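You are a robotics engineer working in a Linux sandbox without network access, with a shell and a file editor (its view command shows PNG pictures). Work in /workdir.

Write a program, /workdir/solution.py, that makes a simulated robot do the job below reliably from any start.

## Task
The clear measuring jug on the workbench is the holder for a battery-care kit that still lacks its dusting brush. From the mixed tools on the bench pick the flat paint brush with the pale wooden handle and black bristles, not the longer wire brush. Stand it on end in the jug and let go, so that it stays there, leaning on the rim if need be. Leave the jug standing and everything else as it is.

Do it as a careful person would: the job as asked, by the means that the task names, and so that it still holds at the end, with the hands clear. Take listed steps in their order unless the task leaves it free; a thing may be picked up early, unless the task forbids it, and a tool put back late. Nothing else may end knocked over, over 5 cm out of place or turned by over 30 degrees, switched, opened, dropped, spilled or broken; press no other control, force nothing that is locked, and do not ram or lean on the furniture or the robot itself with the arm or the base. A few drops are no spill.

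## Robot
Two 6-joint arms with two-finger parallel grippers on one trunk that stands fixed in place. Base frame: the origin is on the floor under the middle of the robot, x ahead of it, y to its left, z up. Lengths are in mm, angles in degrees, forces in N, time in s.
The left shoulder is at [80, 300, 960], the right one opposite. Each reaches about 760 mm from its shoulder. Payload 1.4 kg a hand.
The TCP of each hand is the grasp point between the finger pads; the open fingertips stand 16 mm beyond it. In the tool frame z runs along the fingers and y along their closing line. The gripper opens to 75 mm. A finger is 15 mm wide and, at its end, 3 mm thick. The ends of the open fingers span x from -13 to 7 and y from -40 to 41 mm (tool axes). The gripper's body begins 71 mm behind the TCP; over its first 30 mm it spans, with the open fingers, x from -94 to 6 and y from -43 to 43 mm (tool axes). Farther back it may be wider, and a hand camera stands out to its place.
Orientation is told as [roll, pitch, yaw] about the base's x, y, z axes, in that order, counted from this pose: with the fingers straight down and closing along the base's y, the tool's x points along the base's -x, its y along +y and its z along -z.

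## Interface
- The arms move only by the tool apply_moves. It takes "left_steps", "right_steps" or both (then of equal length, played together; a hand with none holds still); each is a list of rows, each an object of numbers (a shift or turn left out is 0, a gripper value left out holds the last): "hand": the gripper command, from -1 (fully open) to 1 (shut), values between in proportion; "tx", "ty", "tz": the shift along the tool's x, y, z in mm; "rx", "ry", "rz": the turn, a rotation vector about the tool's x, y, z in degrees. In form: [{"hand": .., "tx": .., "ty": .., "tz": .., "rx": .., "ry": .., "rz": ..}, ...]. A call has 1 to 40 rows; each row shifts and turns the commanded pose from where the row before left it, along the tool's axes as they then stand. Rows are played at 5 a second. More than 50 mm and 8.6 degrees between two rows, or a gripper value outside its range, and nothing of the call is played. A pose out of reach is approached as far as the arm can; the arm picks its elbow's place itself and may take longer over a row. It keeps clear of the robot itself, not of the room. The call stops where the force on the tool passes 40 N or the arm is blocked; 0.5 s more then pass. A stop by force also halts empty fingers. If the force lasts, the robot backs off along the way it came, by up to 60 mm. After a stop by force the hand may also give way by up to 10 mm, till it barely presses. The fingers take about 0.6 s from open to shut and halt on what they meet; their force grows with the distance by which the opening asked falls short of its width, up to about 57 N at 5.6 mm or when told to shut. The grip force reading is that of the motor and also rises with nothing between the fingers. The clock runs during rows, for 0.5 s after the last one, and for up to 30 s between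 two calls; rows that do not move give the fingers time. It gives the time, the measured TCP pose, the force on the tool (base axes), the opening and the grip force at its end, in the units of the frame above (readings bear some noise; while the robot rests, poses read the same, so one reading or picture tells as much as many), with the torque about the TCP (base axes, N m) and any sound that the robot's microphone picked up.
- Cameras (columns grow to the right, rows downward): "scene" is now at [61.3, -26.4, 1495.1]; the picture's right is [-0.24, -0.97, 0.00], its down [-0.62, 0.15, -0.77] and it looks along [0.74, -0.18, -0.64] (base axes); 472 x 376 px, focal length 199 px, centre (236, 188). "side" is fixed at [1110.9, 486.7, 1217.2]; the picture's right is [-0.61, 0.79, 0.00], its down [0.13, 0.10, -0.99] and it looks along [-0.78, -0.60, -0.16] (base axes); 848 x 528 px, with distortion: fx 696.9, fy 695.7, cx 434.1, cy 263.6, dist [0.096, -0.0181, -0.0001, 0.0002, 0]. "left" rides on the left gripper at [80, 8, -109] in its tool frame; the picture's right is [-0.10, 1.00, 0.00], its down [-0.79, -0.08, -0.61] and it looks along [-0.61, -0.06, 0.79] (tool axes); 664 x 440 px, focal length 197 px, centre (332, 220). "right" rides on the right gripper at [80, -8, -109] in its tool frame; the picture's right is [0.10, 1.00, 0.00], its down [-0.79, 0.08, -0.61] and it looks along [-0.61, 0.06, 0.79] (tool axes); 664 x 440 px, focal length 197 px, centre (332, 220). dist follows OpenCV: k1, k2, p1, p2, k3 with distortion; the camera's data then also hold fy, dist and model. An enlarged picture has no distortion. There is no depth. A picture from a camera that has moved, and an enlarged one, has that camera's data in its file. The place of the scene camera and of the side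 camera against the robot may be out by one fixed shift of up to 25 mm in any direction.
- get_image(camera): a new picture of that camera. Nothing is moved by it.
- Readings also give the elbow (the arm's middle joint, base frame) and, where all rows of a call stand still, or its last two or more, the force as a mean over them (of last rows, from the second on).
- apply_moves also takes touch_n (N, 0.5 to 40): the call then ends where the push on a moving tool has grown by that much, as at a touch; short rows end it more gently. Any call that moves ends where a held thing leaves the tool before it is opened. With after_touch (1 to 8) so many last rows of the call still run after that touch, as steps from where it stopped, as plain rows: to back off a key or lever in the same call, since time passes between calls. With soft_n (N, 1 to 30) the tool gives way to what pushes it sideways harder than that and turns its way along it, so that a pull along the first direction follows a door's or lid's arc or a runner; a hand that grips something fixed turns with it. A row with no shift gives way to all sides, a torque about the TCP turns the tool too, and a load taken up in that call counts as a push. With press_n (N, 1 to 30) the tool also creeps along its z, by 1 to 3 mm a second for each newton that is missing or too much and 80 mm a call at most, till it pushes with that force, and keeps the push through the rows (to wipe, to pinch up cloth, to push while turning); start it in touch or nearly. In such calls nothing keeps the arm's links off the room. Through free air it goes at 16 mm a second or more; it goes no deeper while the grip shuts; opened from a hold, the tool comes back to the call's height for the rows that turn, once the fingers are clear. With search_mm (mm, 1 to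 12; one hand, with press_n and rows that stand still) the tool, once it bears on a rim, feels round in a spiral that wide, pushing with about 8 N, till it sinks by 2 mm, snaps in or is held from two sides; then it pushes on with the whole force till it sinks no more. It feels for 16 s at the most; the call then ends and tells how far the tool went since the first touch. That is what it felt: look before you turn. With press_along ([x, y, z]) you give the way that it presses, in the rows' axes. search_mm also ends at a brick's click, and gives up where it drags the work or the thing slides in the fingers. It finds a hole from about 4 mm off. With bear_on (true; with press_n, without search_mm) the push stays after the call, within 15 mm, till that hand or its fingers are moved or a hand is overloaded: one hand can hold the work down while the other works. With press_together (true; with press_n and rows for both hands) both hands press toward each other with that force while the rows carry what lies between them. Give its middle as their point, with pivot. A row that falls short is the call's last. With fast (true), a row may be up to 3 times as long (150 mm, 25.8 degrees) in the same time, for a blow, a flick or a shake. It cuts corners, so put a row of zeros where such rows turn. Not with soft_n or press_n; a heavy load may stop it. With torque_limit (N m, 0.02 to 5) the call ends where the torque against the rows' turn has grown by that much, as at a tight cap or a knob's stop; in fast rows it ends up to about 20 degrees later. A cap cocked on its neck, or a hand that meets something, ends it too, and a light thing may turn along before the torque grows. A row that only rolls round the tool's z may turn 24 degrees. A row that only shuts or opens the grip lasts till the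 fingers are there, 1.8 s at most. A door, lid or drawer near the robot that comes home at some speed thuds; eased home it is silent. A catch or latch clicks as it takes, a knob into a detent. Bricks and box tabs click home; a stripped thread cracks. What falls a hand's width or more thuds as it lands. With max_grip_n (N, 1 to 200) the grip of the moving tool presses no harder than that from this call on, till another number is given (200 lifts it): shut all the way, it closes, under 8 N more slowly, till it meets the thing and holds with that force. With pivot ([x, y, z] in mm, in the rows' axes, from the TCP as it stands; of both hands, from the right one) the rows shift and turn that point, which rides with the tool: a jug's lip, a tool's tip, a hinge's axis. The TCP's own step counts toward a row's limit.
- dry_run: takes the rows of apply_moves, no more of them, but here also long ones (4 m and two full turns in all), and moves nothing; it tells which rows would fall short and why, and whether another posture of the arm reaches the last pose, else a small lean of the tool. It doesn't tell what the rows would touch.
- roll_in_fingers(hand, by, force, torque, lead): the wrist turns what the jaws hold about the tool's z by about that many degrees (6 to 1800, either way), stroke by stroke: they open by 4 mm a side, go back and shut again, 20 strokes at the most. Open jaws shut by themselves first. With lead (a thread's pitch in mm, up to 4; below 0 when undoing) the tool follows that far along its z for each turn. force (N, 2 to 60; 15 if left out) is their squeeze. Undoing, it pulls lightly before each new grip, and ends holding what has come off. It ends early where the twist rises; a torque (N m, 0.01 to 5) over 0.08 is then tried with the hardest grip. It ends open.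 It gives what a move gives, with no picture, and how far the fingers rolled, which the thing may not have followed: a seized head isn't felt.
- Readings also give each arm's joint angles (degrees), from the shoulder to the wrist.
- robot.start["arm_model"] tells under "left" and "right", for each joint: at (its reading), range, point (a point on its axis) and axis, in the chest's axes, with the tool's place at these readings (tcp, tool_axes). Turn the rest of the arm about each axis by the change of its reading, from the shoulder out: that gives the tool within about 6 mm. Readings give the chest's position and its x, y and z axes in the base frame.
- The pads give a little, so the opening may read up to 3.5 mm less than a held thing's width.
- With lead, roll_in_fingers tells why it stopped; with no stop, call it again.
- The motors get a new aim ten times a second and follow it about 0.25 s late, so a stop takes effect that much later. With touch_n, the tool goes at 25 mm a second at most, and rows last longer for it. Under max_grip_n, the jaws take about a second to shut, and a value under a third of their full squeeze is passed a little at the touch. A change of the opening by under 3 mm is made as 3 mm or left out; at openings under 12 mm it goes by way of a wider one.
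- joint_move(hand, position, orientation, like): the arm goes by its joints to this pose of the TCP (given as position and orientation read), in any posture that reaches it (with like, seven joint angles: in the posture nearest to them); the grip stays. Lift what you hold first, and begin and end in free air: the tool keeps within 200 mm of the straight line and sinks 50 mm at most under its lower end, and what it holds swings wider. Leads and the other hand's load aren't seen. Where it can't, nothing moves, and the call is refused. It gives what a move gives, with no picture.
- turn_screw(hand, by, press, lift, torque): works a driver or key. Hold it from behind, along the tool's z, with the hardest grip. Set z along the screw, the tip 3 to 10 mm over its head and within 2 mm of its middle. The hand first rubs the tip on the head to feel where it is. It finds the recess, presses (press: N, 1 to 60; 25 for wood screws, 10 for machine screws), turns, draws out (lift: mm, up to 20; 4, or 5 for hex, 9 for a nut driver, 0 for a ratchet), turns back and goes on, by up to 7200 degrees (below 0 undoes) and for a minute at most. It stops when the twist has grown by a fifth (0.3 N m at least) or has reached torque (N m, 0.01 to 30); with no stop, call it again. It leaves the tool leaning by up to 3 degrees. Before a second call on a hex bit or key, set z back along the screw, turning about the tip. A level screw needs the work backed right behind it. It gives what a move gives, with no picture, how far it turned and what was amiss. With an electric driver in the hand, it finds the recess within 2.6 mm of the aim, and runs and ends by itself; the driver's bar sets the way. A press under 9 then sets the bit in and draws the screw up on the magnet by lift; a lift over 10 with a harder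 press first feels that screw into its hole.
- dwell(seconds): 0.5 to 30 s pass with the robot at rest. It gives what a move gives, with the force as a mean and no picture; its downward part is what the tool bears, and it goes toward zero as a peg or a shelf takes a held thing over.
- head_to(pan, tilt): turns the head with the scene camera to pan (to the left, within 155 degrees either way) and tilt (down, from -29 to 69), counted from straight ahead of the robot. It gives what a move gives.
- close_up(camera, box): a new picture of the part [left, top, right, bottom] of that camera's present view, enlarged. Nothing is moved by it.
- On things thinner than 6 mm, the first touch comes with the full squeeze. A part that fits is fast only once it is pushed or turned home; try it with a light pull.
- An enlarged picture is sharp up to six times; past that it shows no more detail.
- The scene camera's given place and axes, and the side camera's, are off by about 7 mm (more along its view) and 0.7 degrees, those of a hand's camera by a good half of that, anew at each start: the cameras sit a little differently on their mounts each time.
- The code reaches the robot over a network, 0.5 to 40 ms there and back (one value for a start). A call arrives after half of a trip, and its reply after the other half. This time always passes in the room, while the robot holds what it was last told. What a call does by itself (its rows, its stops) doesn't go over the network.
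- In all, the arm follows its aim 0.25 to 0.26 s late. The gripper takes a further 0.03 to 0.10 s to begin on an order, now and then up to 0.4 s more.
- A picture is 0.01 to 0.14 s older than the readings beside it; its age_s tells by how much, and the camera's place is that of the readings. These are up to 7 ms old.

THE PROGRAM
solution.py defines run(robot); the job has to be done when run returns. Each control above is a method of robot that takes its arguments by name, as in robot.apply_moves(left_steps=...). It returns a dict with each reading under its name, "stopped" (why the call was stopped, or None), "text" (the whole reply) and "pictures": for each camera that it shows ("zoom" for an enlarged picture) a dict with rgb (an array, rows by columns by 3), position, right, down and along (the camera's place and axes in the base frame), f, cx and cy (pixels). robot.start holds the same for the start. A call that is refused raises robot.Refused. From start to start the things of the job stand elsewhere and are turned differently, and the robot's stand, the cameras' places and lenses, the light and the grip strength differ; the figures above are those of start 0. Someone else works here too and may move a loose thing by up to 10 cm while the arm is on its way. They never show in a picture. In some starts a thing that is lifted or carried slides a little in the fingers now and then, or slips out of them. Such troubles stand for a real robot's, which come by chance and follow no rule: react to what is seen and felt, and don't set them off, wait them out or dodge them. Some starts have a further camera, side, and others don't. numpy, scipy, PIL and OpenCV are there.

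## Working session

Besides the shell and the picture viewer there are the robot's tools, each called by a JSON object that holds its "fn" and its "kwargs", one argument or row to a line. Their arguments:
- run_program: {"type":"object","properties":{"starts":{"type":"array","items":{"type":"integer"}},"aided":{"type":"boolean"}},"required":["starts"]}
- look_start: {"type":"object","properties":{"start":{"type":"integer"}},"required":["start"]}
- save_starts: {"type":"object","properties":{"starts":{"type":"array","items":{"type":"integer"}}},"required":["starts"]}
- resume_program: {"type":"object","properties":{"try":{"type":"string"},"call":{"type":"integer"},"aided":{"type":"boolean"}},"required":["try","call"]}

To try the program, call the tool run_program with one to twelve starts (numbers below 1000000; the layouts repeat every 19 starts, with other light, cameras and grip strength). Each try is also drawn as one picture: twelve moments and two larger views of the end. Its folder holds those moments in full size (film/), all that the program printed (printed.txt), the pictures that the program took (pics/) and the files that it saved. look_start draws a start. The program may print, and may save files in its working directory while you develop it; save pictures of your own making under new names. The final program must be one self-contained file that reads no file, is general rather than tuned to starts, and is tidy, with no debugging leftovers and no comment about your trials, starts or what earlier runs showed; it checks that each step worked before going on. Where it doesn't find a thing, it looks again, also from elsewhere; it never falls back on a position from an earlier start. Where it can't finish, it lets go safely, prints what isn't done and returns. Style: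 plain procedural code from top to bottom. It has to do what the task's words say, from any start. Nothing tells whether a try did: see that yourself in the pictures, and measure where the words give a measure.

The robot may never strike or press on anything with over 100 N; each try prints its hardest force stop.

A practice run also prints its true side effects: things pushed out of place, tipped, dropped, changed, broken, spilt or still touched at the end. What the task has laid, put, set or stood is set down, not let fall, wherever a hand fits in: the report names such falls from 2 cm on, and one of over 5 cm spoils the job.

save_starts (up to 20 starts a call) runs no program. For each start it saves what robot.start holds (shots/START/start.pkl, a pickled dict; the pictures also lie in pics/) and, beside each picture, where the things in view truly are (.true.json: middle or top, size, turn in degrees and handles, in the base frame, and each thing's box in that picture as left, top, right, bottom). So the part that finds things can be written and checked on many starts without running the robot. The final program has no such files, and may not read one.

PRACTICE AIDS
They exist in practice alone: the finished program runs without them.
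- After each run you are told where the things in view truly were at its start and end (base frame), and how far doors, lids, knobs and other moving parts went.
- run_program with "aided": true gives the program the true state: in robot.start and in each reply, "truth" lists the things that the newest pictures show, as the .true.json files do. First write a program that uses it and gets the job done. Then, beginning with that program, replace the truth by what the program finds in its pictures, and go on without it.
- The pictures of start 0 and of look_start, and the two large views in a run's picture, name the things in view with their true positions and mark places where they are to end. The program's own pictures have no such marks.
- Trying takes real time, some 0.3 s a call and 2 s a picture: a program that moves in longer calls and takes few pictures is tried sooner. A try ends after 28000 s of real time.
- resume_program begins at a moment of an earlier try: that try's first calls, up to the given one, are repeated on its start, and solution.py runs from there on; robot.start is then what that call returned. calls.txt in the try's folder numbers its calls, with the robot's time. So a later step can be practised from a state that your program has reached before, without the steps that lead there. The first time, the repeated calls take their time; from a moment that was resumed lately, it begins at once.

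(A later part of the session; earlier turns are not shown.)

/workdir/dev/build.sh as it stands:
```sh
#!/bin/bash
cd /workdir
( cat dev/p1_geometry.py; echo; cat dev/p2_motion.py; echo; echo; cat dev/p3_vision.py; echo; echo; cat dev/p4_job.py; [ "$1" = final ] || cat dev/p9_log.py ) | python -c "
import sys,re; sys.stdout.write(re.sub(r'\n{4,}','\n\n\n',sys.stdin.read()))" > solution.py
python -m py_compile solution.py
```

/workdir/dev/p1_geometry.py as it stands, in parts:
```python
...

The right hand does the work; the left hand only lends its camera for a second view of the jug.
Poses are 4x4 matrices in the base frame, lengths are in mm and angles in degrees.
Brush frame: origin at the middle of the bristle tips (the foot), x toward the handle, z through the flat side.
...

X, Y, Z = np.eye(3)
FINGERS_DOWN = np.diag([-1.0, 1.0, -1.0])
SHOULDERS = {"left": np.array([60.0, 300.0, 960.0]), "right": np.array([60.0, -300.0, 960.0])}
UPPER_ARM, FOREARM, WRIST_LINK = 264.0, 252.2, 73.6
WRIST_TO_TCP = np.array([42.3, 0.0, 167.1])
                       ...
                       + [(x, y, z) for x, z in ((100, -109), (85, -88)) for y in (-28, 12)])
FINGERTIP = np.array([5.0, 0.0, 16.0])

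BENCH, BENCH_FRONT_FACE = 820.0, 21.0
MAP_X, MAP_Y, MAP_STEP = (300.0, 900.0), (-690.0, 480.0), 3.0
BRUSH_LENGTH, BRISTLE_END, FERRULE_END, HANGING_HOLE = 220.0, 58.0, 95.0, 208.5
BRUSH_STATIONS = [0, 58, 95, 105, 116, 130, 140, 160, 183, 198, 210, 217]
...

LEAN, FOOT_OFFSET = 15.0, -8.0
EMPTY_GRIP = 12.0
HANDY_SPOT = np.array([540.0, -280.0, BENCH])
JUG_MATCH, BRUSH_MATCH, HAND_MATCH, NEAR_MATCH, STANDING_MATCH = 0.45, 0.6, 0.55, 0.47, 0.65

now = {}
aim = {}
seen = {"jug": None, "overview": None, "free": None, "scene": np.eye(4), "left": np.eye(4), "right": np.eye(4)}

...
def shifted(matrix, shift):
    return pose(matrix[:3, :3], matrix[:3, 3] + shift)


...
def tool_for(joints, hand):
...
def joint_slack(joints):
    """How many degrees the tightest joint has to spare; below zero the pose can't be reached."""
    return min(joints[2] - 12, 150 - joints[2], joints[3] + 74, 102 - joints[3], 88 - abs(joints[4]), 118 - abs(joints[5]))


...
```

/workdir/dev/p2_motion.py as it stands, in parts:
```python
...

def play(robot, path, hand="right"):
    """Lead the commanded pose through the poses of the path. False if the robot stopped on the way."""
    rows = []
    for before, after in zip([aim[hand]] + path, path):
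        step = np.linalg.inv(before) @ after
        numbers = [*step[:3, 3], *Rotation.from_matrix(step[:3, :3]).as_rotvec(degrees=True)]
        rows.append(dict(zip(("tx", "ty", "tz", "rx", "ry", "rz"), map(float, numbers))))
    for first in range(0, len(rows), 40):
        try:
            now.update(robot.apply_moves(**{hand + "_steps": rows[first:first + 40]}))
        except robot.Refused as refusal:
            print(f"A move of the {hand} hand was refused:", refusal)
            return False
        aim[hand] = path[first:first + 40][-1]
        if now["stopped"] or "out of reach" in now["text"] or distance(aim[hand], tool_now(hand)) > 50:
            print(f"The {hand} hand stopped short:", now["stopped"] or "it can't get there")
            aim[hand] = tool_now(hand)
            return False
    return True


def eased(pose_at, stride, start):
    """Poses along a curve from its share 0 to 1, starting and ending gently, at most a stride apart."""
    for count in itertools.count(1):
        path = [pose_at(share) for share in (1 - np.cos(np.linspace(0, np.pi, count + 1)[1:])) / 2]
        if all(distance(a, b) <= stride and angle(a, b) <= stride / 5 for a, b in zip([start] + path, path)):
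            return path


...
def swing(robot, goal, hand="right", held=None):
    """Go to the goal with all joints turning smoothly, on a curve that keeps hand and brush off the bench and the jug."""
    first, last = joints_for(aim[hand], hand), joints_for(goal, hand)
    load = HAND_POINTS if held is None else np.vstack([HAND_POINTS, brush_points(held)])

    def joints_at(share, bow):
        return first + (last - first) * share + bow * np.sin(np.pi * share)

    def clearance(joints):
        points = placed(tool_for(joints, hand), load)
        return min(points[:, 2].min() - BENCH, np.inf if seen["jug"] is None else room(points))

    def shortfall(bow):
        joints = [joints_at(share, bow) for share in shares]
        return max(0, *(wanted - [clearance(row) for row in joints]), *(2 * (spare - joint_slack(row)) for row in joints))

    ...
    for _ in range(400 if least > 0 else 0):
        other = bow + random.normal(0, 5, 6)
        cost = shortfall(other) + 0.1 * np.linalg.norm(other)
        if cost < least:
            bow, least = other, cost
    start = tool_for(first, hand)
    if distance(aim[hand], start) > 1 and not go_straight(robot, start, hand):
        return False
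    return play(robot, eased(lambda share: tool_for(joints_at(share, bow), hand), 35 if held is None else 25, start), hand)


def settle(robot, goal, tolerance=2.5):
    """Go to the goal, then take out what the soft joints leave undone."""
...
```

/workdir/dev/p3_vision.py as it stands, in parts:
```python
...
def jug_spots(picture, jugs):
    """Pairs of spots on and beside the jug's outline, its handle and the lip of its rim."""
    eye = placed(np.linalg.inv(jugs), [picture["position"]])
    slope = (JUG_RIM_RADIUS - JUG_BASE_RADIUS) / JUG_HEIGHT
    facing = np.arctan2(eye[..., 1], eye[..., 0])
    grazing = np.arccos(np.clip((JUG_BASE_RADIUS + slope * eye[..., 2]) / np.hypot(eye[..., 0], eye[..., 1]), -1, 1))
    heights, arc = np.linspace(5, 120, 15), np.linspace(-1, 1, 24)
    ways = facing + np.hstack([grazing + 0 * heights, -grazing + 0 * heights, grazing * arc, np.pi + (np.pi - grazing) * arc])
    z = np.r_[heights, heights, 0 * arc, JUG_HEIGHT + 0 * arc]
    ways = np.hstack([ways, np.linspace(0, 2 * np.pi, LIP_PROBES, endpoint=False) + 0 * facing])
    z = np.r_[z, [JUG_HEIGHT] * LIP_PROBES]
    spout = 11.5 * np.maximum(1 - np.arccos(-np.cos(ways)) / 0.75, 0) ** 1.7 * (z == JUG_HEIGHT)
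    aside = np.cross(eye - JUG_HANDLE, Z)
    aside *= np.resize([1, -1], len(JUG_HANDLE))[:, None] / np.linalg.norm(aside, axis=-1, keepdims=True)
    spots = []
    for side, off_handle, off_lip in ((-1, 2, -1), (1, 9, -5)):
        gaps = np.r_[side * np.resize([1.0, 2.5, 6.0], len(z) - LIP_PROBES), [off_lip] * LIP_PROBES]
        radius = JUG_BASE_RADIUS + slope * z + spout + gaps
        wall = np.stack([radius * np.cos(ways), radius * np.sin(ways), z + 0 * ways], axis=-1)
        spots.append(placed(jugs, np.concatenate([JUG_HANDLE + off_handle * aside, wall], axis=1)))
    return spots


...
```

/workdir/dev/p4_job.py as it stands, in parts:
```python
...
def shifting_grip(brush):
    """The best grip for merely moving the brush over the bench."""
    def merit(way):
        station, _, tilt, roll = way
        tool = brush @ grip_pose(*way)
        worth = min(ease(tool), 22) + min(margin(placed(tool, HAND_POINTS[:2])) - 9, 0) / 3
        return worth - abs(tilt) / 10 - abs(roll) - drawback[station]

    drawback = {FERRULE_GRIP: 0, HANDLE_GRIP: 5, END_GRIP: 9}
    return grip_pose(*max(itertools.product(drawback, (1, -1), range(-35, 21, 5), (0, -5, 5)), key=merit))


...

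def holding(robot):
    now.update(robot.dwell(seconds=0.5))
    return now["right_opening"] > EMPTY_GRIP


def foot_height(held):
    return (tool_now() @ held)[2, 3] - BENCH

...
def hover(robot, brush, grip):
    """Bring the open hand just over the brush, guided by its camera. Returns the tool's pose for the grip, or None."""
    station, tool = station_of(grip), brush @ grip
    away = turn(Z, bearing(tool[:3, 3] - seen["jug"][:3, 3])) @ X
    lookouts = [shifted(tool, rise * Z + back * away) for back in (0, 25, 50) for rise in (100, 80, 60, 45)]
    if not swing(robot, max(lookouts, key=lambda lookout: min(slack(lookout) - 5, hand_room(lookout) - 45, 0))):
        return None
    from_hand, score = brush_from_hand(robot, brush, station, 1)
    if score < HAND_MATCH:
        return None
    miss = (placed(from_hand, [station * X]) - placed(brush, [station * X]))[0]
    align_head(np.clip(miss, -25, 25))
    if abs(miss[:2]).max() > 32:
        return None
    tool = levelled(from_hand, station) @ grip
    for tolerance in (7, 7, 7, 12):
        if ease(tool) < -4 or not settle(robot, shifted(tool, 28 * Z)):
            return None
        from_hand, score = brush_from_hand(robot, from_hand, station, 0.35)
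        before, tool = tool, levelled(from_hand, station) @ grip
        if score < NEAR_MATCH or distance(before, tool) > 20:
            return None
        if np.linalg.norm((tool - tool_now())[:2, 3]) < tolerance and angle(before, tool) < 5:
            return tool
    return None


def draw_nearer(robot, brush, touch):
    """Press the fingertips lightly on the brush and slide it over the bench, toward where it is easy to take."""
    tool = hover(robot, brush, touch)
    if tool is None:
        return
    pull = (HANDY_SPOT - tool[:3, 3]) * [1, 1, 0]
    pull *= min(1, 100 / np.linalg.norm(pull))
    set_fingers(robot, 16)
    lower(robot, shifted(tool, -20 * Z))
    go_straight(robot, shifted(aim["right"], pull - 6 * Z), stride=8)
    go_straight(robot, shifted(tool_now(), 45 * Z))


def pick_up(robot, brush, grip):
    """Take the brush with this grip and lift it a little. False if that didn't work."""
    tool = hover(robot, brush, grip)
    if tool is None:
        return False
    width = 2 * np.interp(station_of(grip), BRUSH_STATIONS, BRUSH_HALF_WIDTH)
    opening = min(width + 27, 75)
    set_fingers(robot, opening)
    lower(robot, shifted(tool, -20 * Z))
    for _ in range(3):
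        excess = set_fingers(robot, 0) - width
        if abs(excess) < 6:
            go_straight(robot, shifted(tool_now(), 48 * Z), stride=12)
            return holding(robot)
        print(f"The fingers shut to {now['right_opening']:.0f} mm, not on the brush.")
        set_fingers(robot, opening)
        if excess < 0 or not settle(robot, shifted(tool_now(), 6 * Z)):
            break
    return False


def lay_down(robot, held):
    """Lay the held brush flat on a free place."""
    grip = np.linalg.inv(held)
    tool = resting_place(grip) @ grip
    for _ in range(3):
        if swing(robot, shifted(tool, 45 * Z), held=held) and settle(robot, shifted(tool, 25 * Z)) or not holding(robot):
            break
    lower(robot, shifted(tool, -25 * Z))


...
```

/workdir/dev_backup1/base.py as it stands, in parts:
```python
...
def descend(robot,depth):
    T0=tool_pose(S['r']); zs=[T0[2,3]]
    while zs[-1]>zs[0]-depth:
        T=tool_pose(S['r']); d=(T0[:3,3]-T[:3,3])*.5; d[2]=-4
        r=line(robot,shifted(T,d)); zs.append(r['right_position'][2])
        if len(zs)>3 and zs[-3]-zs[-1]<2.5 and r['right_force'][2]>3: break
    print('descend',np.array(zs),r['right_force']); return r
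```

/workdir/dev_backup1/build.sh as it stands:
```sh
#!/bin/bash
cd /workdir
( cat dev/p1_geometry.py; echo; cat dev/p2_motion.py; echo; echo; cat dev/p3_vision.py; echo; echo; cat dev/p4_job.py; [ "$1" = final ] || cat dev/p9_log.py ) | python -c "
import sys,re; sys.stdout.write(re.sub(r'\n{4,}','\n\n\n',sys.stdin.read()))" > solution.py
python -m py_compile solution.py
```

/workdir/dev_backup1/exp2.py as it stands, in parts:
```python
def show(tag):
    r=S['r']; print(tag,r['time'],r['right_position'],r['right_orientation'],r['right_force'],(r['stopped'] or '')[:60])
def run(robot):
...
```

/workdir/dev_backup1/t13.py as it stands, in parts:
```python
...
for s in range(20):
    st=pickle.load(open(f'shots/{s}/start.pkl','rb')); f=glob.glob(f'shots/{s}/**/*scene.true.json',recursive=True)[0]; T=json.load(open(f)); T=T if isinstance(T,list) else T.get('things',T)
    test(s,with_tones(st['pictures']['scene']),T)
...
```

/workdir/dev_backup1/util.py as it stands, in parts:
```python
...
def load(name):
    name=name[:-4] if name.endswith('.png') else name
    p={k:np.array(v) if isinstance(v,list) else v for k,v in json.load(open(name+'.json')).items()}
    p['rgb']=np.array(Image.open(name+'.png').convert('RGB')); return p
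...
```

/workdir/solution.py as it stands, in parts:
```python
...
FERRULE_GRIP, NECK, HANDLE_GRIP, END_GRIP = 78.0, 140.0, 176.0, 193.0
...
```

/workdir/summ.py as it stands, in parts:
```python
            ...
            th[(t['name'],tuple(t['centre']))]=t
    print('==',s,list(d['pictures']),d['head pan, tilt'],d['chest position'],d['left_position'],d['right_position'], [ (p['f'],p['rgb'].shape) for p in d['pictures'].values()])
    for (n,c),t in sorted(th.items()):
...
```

```bash
cd /workdir; python - <<'EOF'
import pickle,glob,numpy as np
for s in (12,905):
    d=pickle.load(open(f'shots/{s}/start.pkl','rb')); print(s,d['right_position'],d['right_orientation'],d['left_position'],d['left_orientation'])
print({tuple(np.round(np.array(pickle.load(open(f,'rb'))['left_position'])/30)*30) for f in glob.glob('shots/*/start.pkl')})
def sub(f,pairs):
    s=open(f).read()
    for a,b in pairs:
        assert s.count(a)==1,(f,a,s.count(a)); s=s.replace(a,b)
    open(f,'w').write(s)
sub('dev/p1_geometry.py',[
('''    return min(joints[2] - 12, 150 - joints[2], joints[3] + 74, 102 - joints[3], 88 - abs(joints[4]), 118 - abs(joints[5]))''',
'''    _, _, bend, pitch, yaw, roll = joints
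    return min(bend - 12, 150 - bend, pitch + 74, 102 - pitch, 88 - abs(yaw), 118 - abs(roll))'''),
('0.45, 0.6, 0.55, 0.47, 0.65','0.45, 0.6, 0.55, 0.47, 0.63'),
('''X, Y, Z = np.eye(3)
FINGERS_DOWN''','''X, Y, Z = np.eye(3)

# The robot. Points of the hand are in its tool frame.
FINGERS_DOWN'''),
('''FINGERTIP = np.array([5.0, 0.0, 16.0])

BENCH,''','''FINGERTIP = np.array([5.0, 0.0, 16.0])
EMPTY_GRIP = 12.0

# Sizes and shapes of the things. A station is a distance along the brush from its foot; a roll of tape lies in the jug.
BENCH,'''),
('''LEAN, FOOT_OFFSET = 15.0, -8.0
EMPTY_GRIP = 12.0
HANDY_SPOT = np.array([540.0, -280.0, BENCH])
JUG_MATCH''','''# How the brush is to stand, where the right arm reaches most freely, and the least scores that count as seen.
LEAN, FOOT_OFFSET = 15.0, -8.0
HANDY_SPOT = np.array([540.0, -280.0, BENCH])
JUG_MATCH'''),
('''now = {}
aim = {}
seen =''','''# The newest readings, each hand's commanded pose, and what was seen, with a correction for each camera's mount.
now = {}
aim = {}
seen ='''),
('''The right hand does the work; the left hand only lends its camera for a second view of the jug.
''','''The right hand does the work; the left hand only lends its camera for a second view of the jug. A brush that
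lies awkwardly is first slid nearer or laid down elsewhere, so that it can be taken by its handle and turned upright.
'''),
])
sub('dev/p2_motion.py',[
('''    """Go to the goal with all joints turning smoothly, on a curve that keeps hand and brush off the bench and the jug."""''',
'''    """Go to the goal with all joints turning smoothly, on a curve that keeps hand and brush off bench and jug."""'''),
('''        return max(0, *(wanted - [clearance(row) for row in joints]), *(2 * (spare - joint_slack(row)) for row in joints))''',
'''        too_near = wanted - [clearance(row) for row in joints]
        return max(0, *too_near, *(2 * (spare - joint_slack(row)) for row in joints))'''),
('''    return play(robot, eased(lambda share: tool_for(joints_at(share, bow), hand), 35 if held is None else 25, start), hand)''',
'''    stride = 35 if held is None else 25
    return play(robot, eased(lambda share: tool_for(joints_at(share, bow), hand), stride, start), hand)'''),
('''def play(robot''','''def play(robot'''),
])
sub('dev/p3_vision.py',[
('''    ways = facing + np.hstack([grazing + 0 * heights, -grazing + 0 * heights, grazing * arc, np.pi + (np.pi - grazing) * arc])''',
'''    flank = grazing + 0 * heights
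    ways = facing + np.hstack([flank, -flank, grazing * arc, np.pi + (np.pi - grazing) * arc])'''),
])
sub('dev/p4_job.py',[
('''    """Bring the open hand just over the brush, guided by its camera. Returns the tool's pose for the grip, or None."""''',
'''    """Bring the open hand just over the brush, guided by its camera. Returns the tool's pose at the grip, or None."""'''),
('''    tool = hover(robot, brush, touch)
    if tool is None:
        return
''','''    tool = hover(robot, brush, touch)
    if tool is None:
        print("The hand didn't come to stand over the brush.")
        return
'''),
('''    tool = hover(robot, brush, grip)
    if tool is None:
        return False
''','''    tool = hover(robot, brush, grip)
    if tool is None:
        print("The hand didn't come to stand over the brush.")
        return False
'''),
('''        if swing(robot, shifted(tool, 45 * Z), held=held) and settle(robot, shifted(tool, 25 * Z)) or not holding(robot):
            break''','''        arrived = swing(robot, shifted(tool, 45 * Z), held=held) and settle(robot, shifted(tool, 25 * Z))
        if arrived or not holding(robot):
            break'''),
('''def holding(robot):
    now.update(robot.dwell(seconds=0.5))
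    return now["right_opening"] > EMPTY_GRIP
''','''def holding(robot):
    """Whether a fresh reading shows the brush still between the right hand's fingers."""
    now.update(robot.dwell(seconds=0.5))
    if now["right_opening"] <= EMPTY_GRIP:
        print("The brush isn't in the fingers any more.")
    return now["right_opening"] > EMPTY_GRIP
'''),
])
EOF
dev/build.sh final; awk 'length>120{print FILENAME": "FNR": "length}' solution.py
python - <<'EOF'
import ast,re
src=open('/workdir/solution.py').read(); t=ast.parse(src)
names=[n.name for n in t.body if isinstance(n,ast.FunctionDef)]+[x.id for n in t.body if isinstance(n,ast.Assign) for tg in n.targets for x in ast.walk(tg) if isinstance(x,ast.Name)]
print('unused:',[n for n in names if len(re.findall(r'\b'+n+r'\b',src))<2])
EOF
sed -n 1,52p solution.py; wc -l solution.py
```

```text
12 [277.0, -584.7, 887.7] [-1.0, -0.2, -0.2] [398.5, 303.3, 885.9] [0.6, -0.4, 0.0]
905 [277.2, -584.7, 887.3] [-1.0, -0.2, -0.2] [398.5, 300.1, 884.9] [0.6, -0.4, -0.5]
{(np.float64(390.0), np.float64(300.0), np.float64(900.0)), (np.float64(390.0), np.float64(300.0), np.float64(870.0))}
unused: ['run']
"""Stand the paint brush, bristles down, in the measuring jug.

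The right hand does the work; the left hand only lends its camera for a second view of the jug. A brush that
lies awkwardly is first slid nearer or laid down elsewhere, so that it can be taken by its handle and turned upright.
Poses are 4x4 matrices in the base frame, lengths are in mm and angles in degrees.
Brush frame: origin at the middle of the bristle tips (the foot), x toward the handle, z through the flat side.
Jug frame: origin under the middle of its floor, z up, x toward its handle.
"""
import itertools

import cv2
import numpy as np
from scipy.spatial.transform import Rotation

X, Y, Z = np.eye(3)

# The robot. Points of the hand are in its tool frame.
FINGERS_DOWN = np.diag([-1.0, 1.0, -1.0])
SHOULDERS = {"left": np.array([60.0, 300.0, 960.0]), "right": np.array([60.0, -300.0, 960.0])}
UPPER_ARM, FOREARM, WRIST_LINK = 264.0, 252.2, 73.6
WRIST_TO_TCP = np.array([42.3, 0.0, 167.1])
HAND_POINTS = np.array([(0, y, z) for y, z in ((-41, 16), (41, 16), (-57, -25), (57, -25))]
                       + [(x, y, z) for x, z in ((7, -71), (-45, -71), (-94, -71), (-43, -170)) for y in (-65, 0, 65)]
                       + [(x, y, z) for x, z in ((100, -109), (85, -88)) for y in (-28, 12)])
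FINGERTIP = np.array([5.0, 0.0, 16.0])
EMPTY_GRIP = 12.0

# Sizes and shapes of the things. A station is a distance along the brush from its foot; a roll of tape lies in the jug.
BENCH, BENCH_FRONT_FACE = 820.0, 21.0
MAP_X, MAP_Y, MAP_STEP = (300.0, 900.0), (-690.0, 480.0), 3.0
BRUSH_LENGTH, BRISTLE_END, FERRULE_END, HANGING_HOLE = 220.0, 58.0, 95.0, 208.5
BRUSH_STATIONS = [0, 58, 95, 105, 116, 130, 140, 160, 183, 198, 210, 217]
BRUSH_HALF_WIDTH = [25.5, 24.5, 24, 21.5, 16.5, 11.5, 10.5, 12.2, 15.2, 15, 12, 7]
BRUSH_HALF_DEPTH = [6, 7.5, 8, 7.3, 7, 6.7, 6.7, 6.8, 7, 7, 6.5, 5]
BRUSH_LYING = BENCH + 8.5
FERRULE_GRIP, NECK, HANDLE_GRIP, END_GRIP = 78.0, 140.0, 176.0, 193.0
JUG_HEIGHT, JUG_BASE_RADIUS, JUG_RIM_RADIUS = 145.0, 49.0, 59.5
JUG_HANDLE = np.linspace([96, 0, 118], [94, 0, 42], 14)
TAPE_TOP = 23.0

# How the brush is to stand, where the right arm reaches most freely, and the least scores that count as seen.
LEAN, FOOT_OFFSET = 15.0, -8.0
HANDY_SPOT = np.array([540.0, -280.0, BENCH])
JUG_MATCH, BRUSH_MATCH, HAND_MATCH, NEAR_MATCH, STANDING_MATCH = 0.45, 0.6, 0.55, 0.47, 0.63

# The newest readings, each hand's commanded pose, and what was seen, with a correction for each camera's mount.
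now = {}
aim = {}
seen = {"jug": None, "overview": None, "free": None, "scene": np.eye(4), "left": np.eye(4), "right": np.eye(4)}


# ---------------------------------------------------------------- geometry
897 solution.py
```

```bash
cd /workdir; python - <<'EOF'
s=open('dev/p4_job.py').read()
line='    drawback = {FERRULE_GRIP: 0, HANDLE_GRIP: 5, END_GRIP: 9}\n'
assert s.count(line)==1
s=s.replace(line,'').replace('''    """The best grip for merely moving the brush over the bench."""
''','''    """The best grip for merely moving the brush over the bench."""
'''+line+'\n')
open('dev/p4_job.py','w').write(s)
EOF
dev/build.sh final; grep -n -A14 "^def shifting_grip" solution.py; grep -c "pickle\|truth\|open(" solution.py; cp -r dev dev_backup2; cp solution.py final_candidate1.py; md5sum solution.py
```

```text
657:def shifting_grip(brush):
658-    """The best grip for merely moving the brush over the bench."""
659-    drawback = {FERRULE_GRIP: 0, HANDLE_GRIP: 5, END_GRIP: 9}
660-
661-    def merit(way):
662-        station, _, tilt, roll = way
663-        tool = brush @ grip_pose(*way)
664-        worth = min(ease(tool), 22) + min(margin(placed(tool, HAND_POINTS[:2])) - 9, 0) / 3
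665-        return worth - abs(tilt) / 10 - abs(roll) - drawback[station]
666-
667-    return grip_pose(*max(itertools.product(drawback, (1, -1), range(-35, 21, 5), (0, -5, 5)), key=merit))
668-
669-
670-def sliding_touch(brush):
671-    """The tool in the brush frame with its fingertips on the brush's broad end. It reaches farther than a grip."""
0
2125a2e09d3e5cd25221f0d8838e5094  solution.py
```

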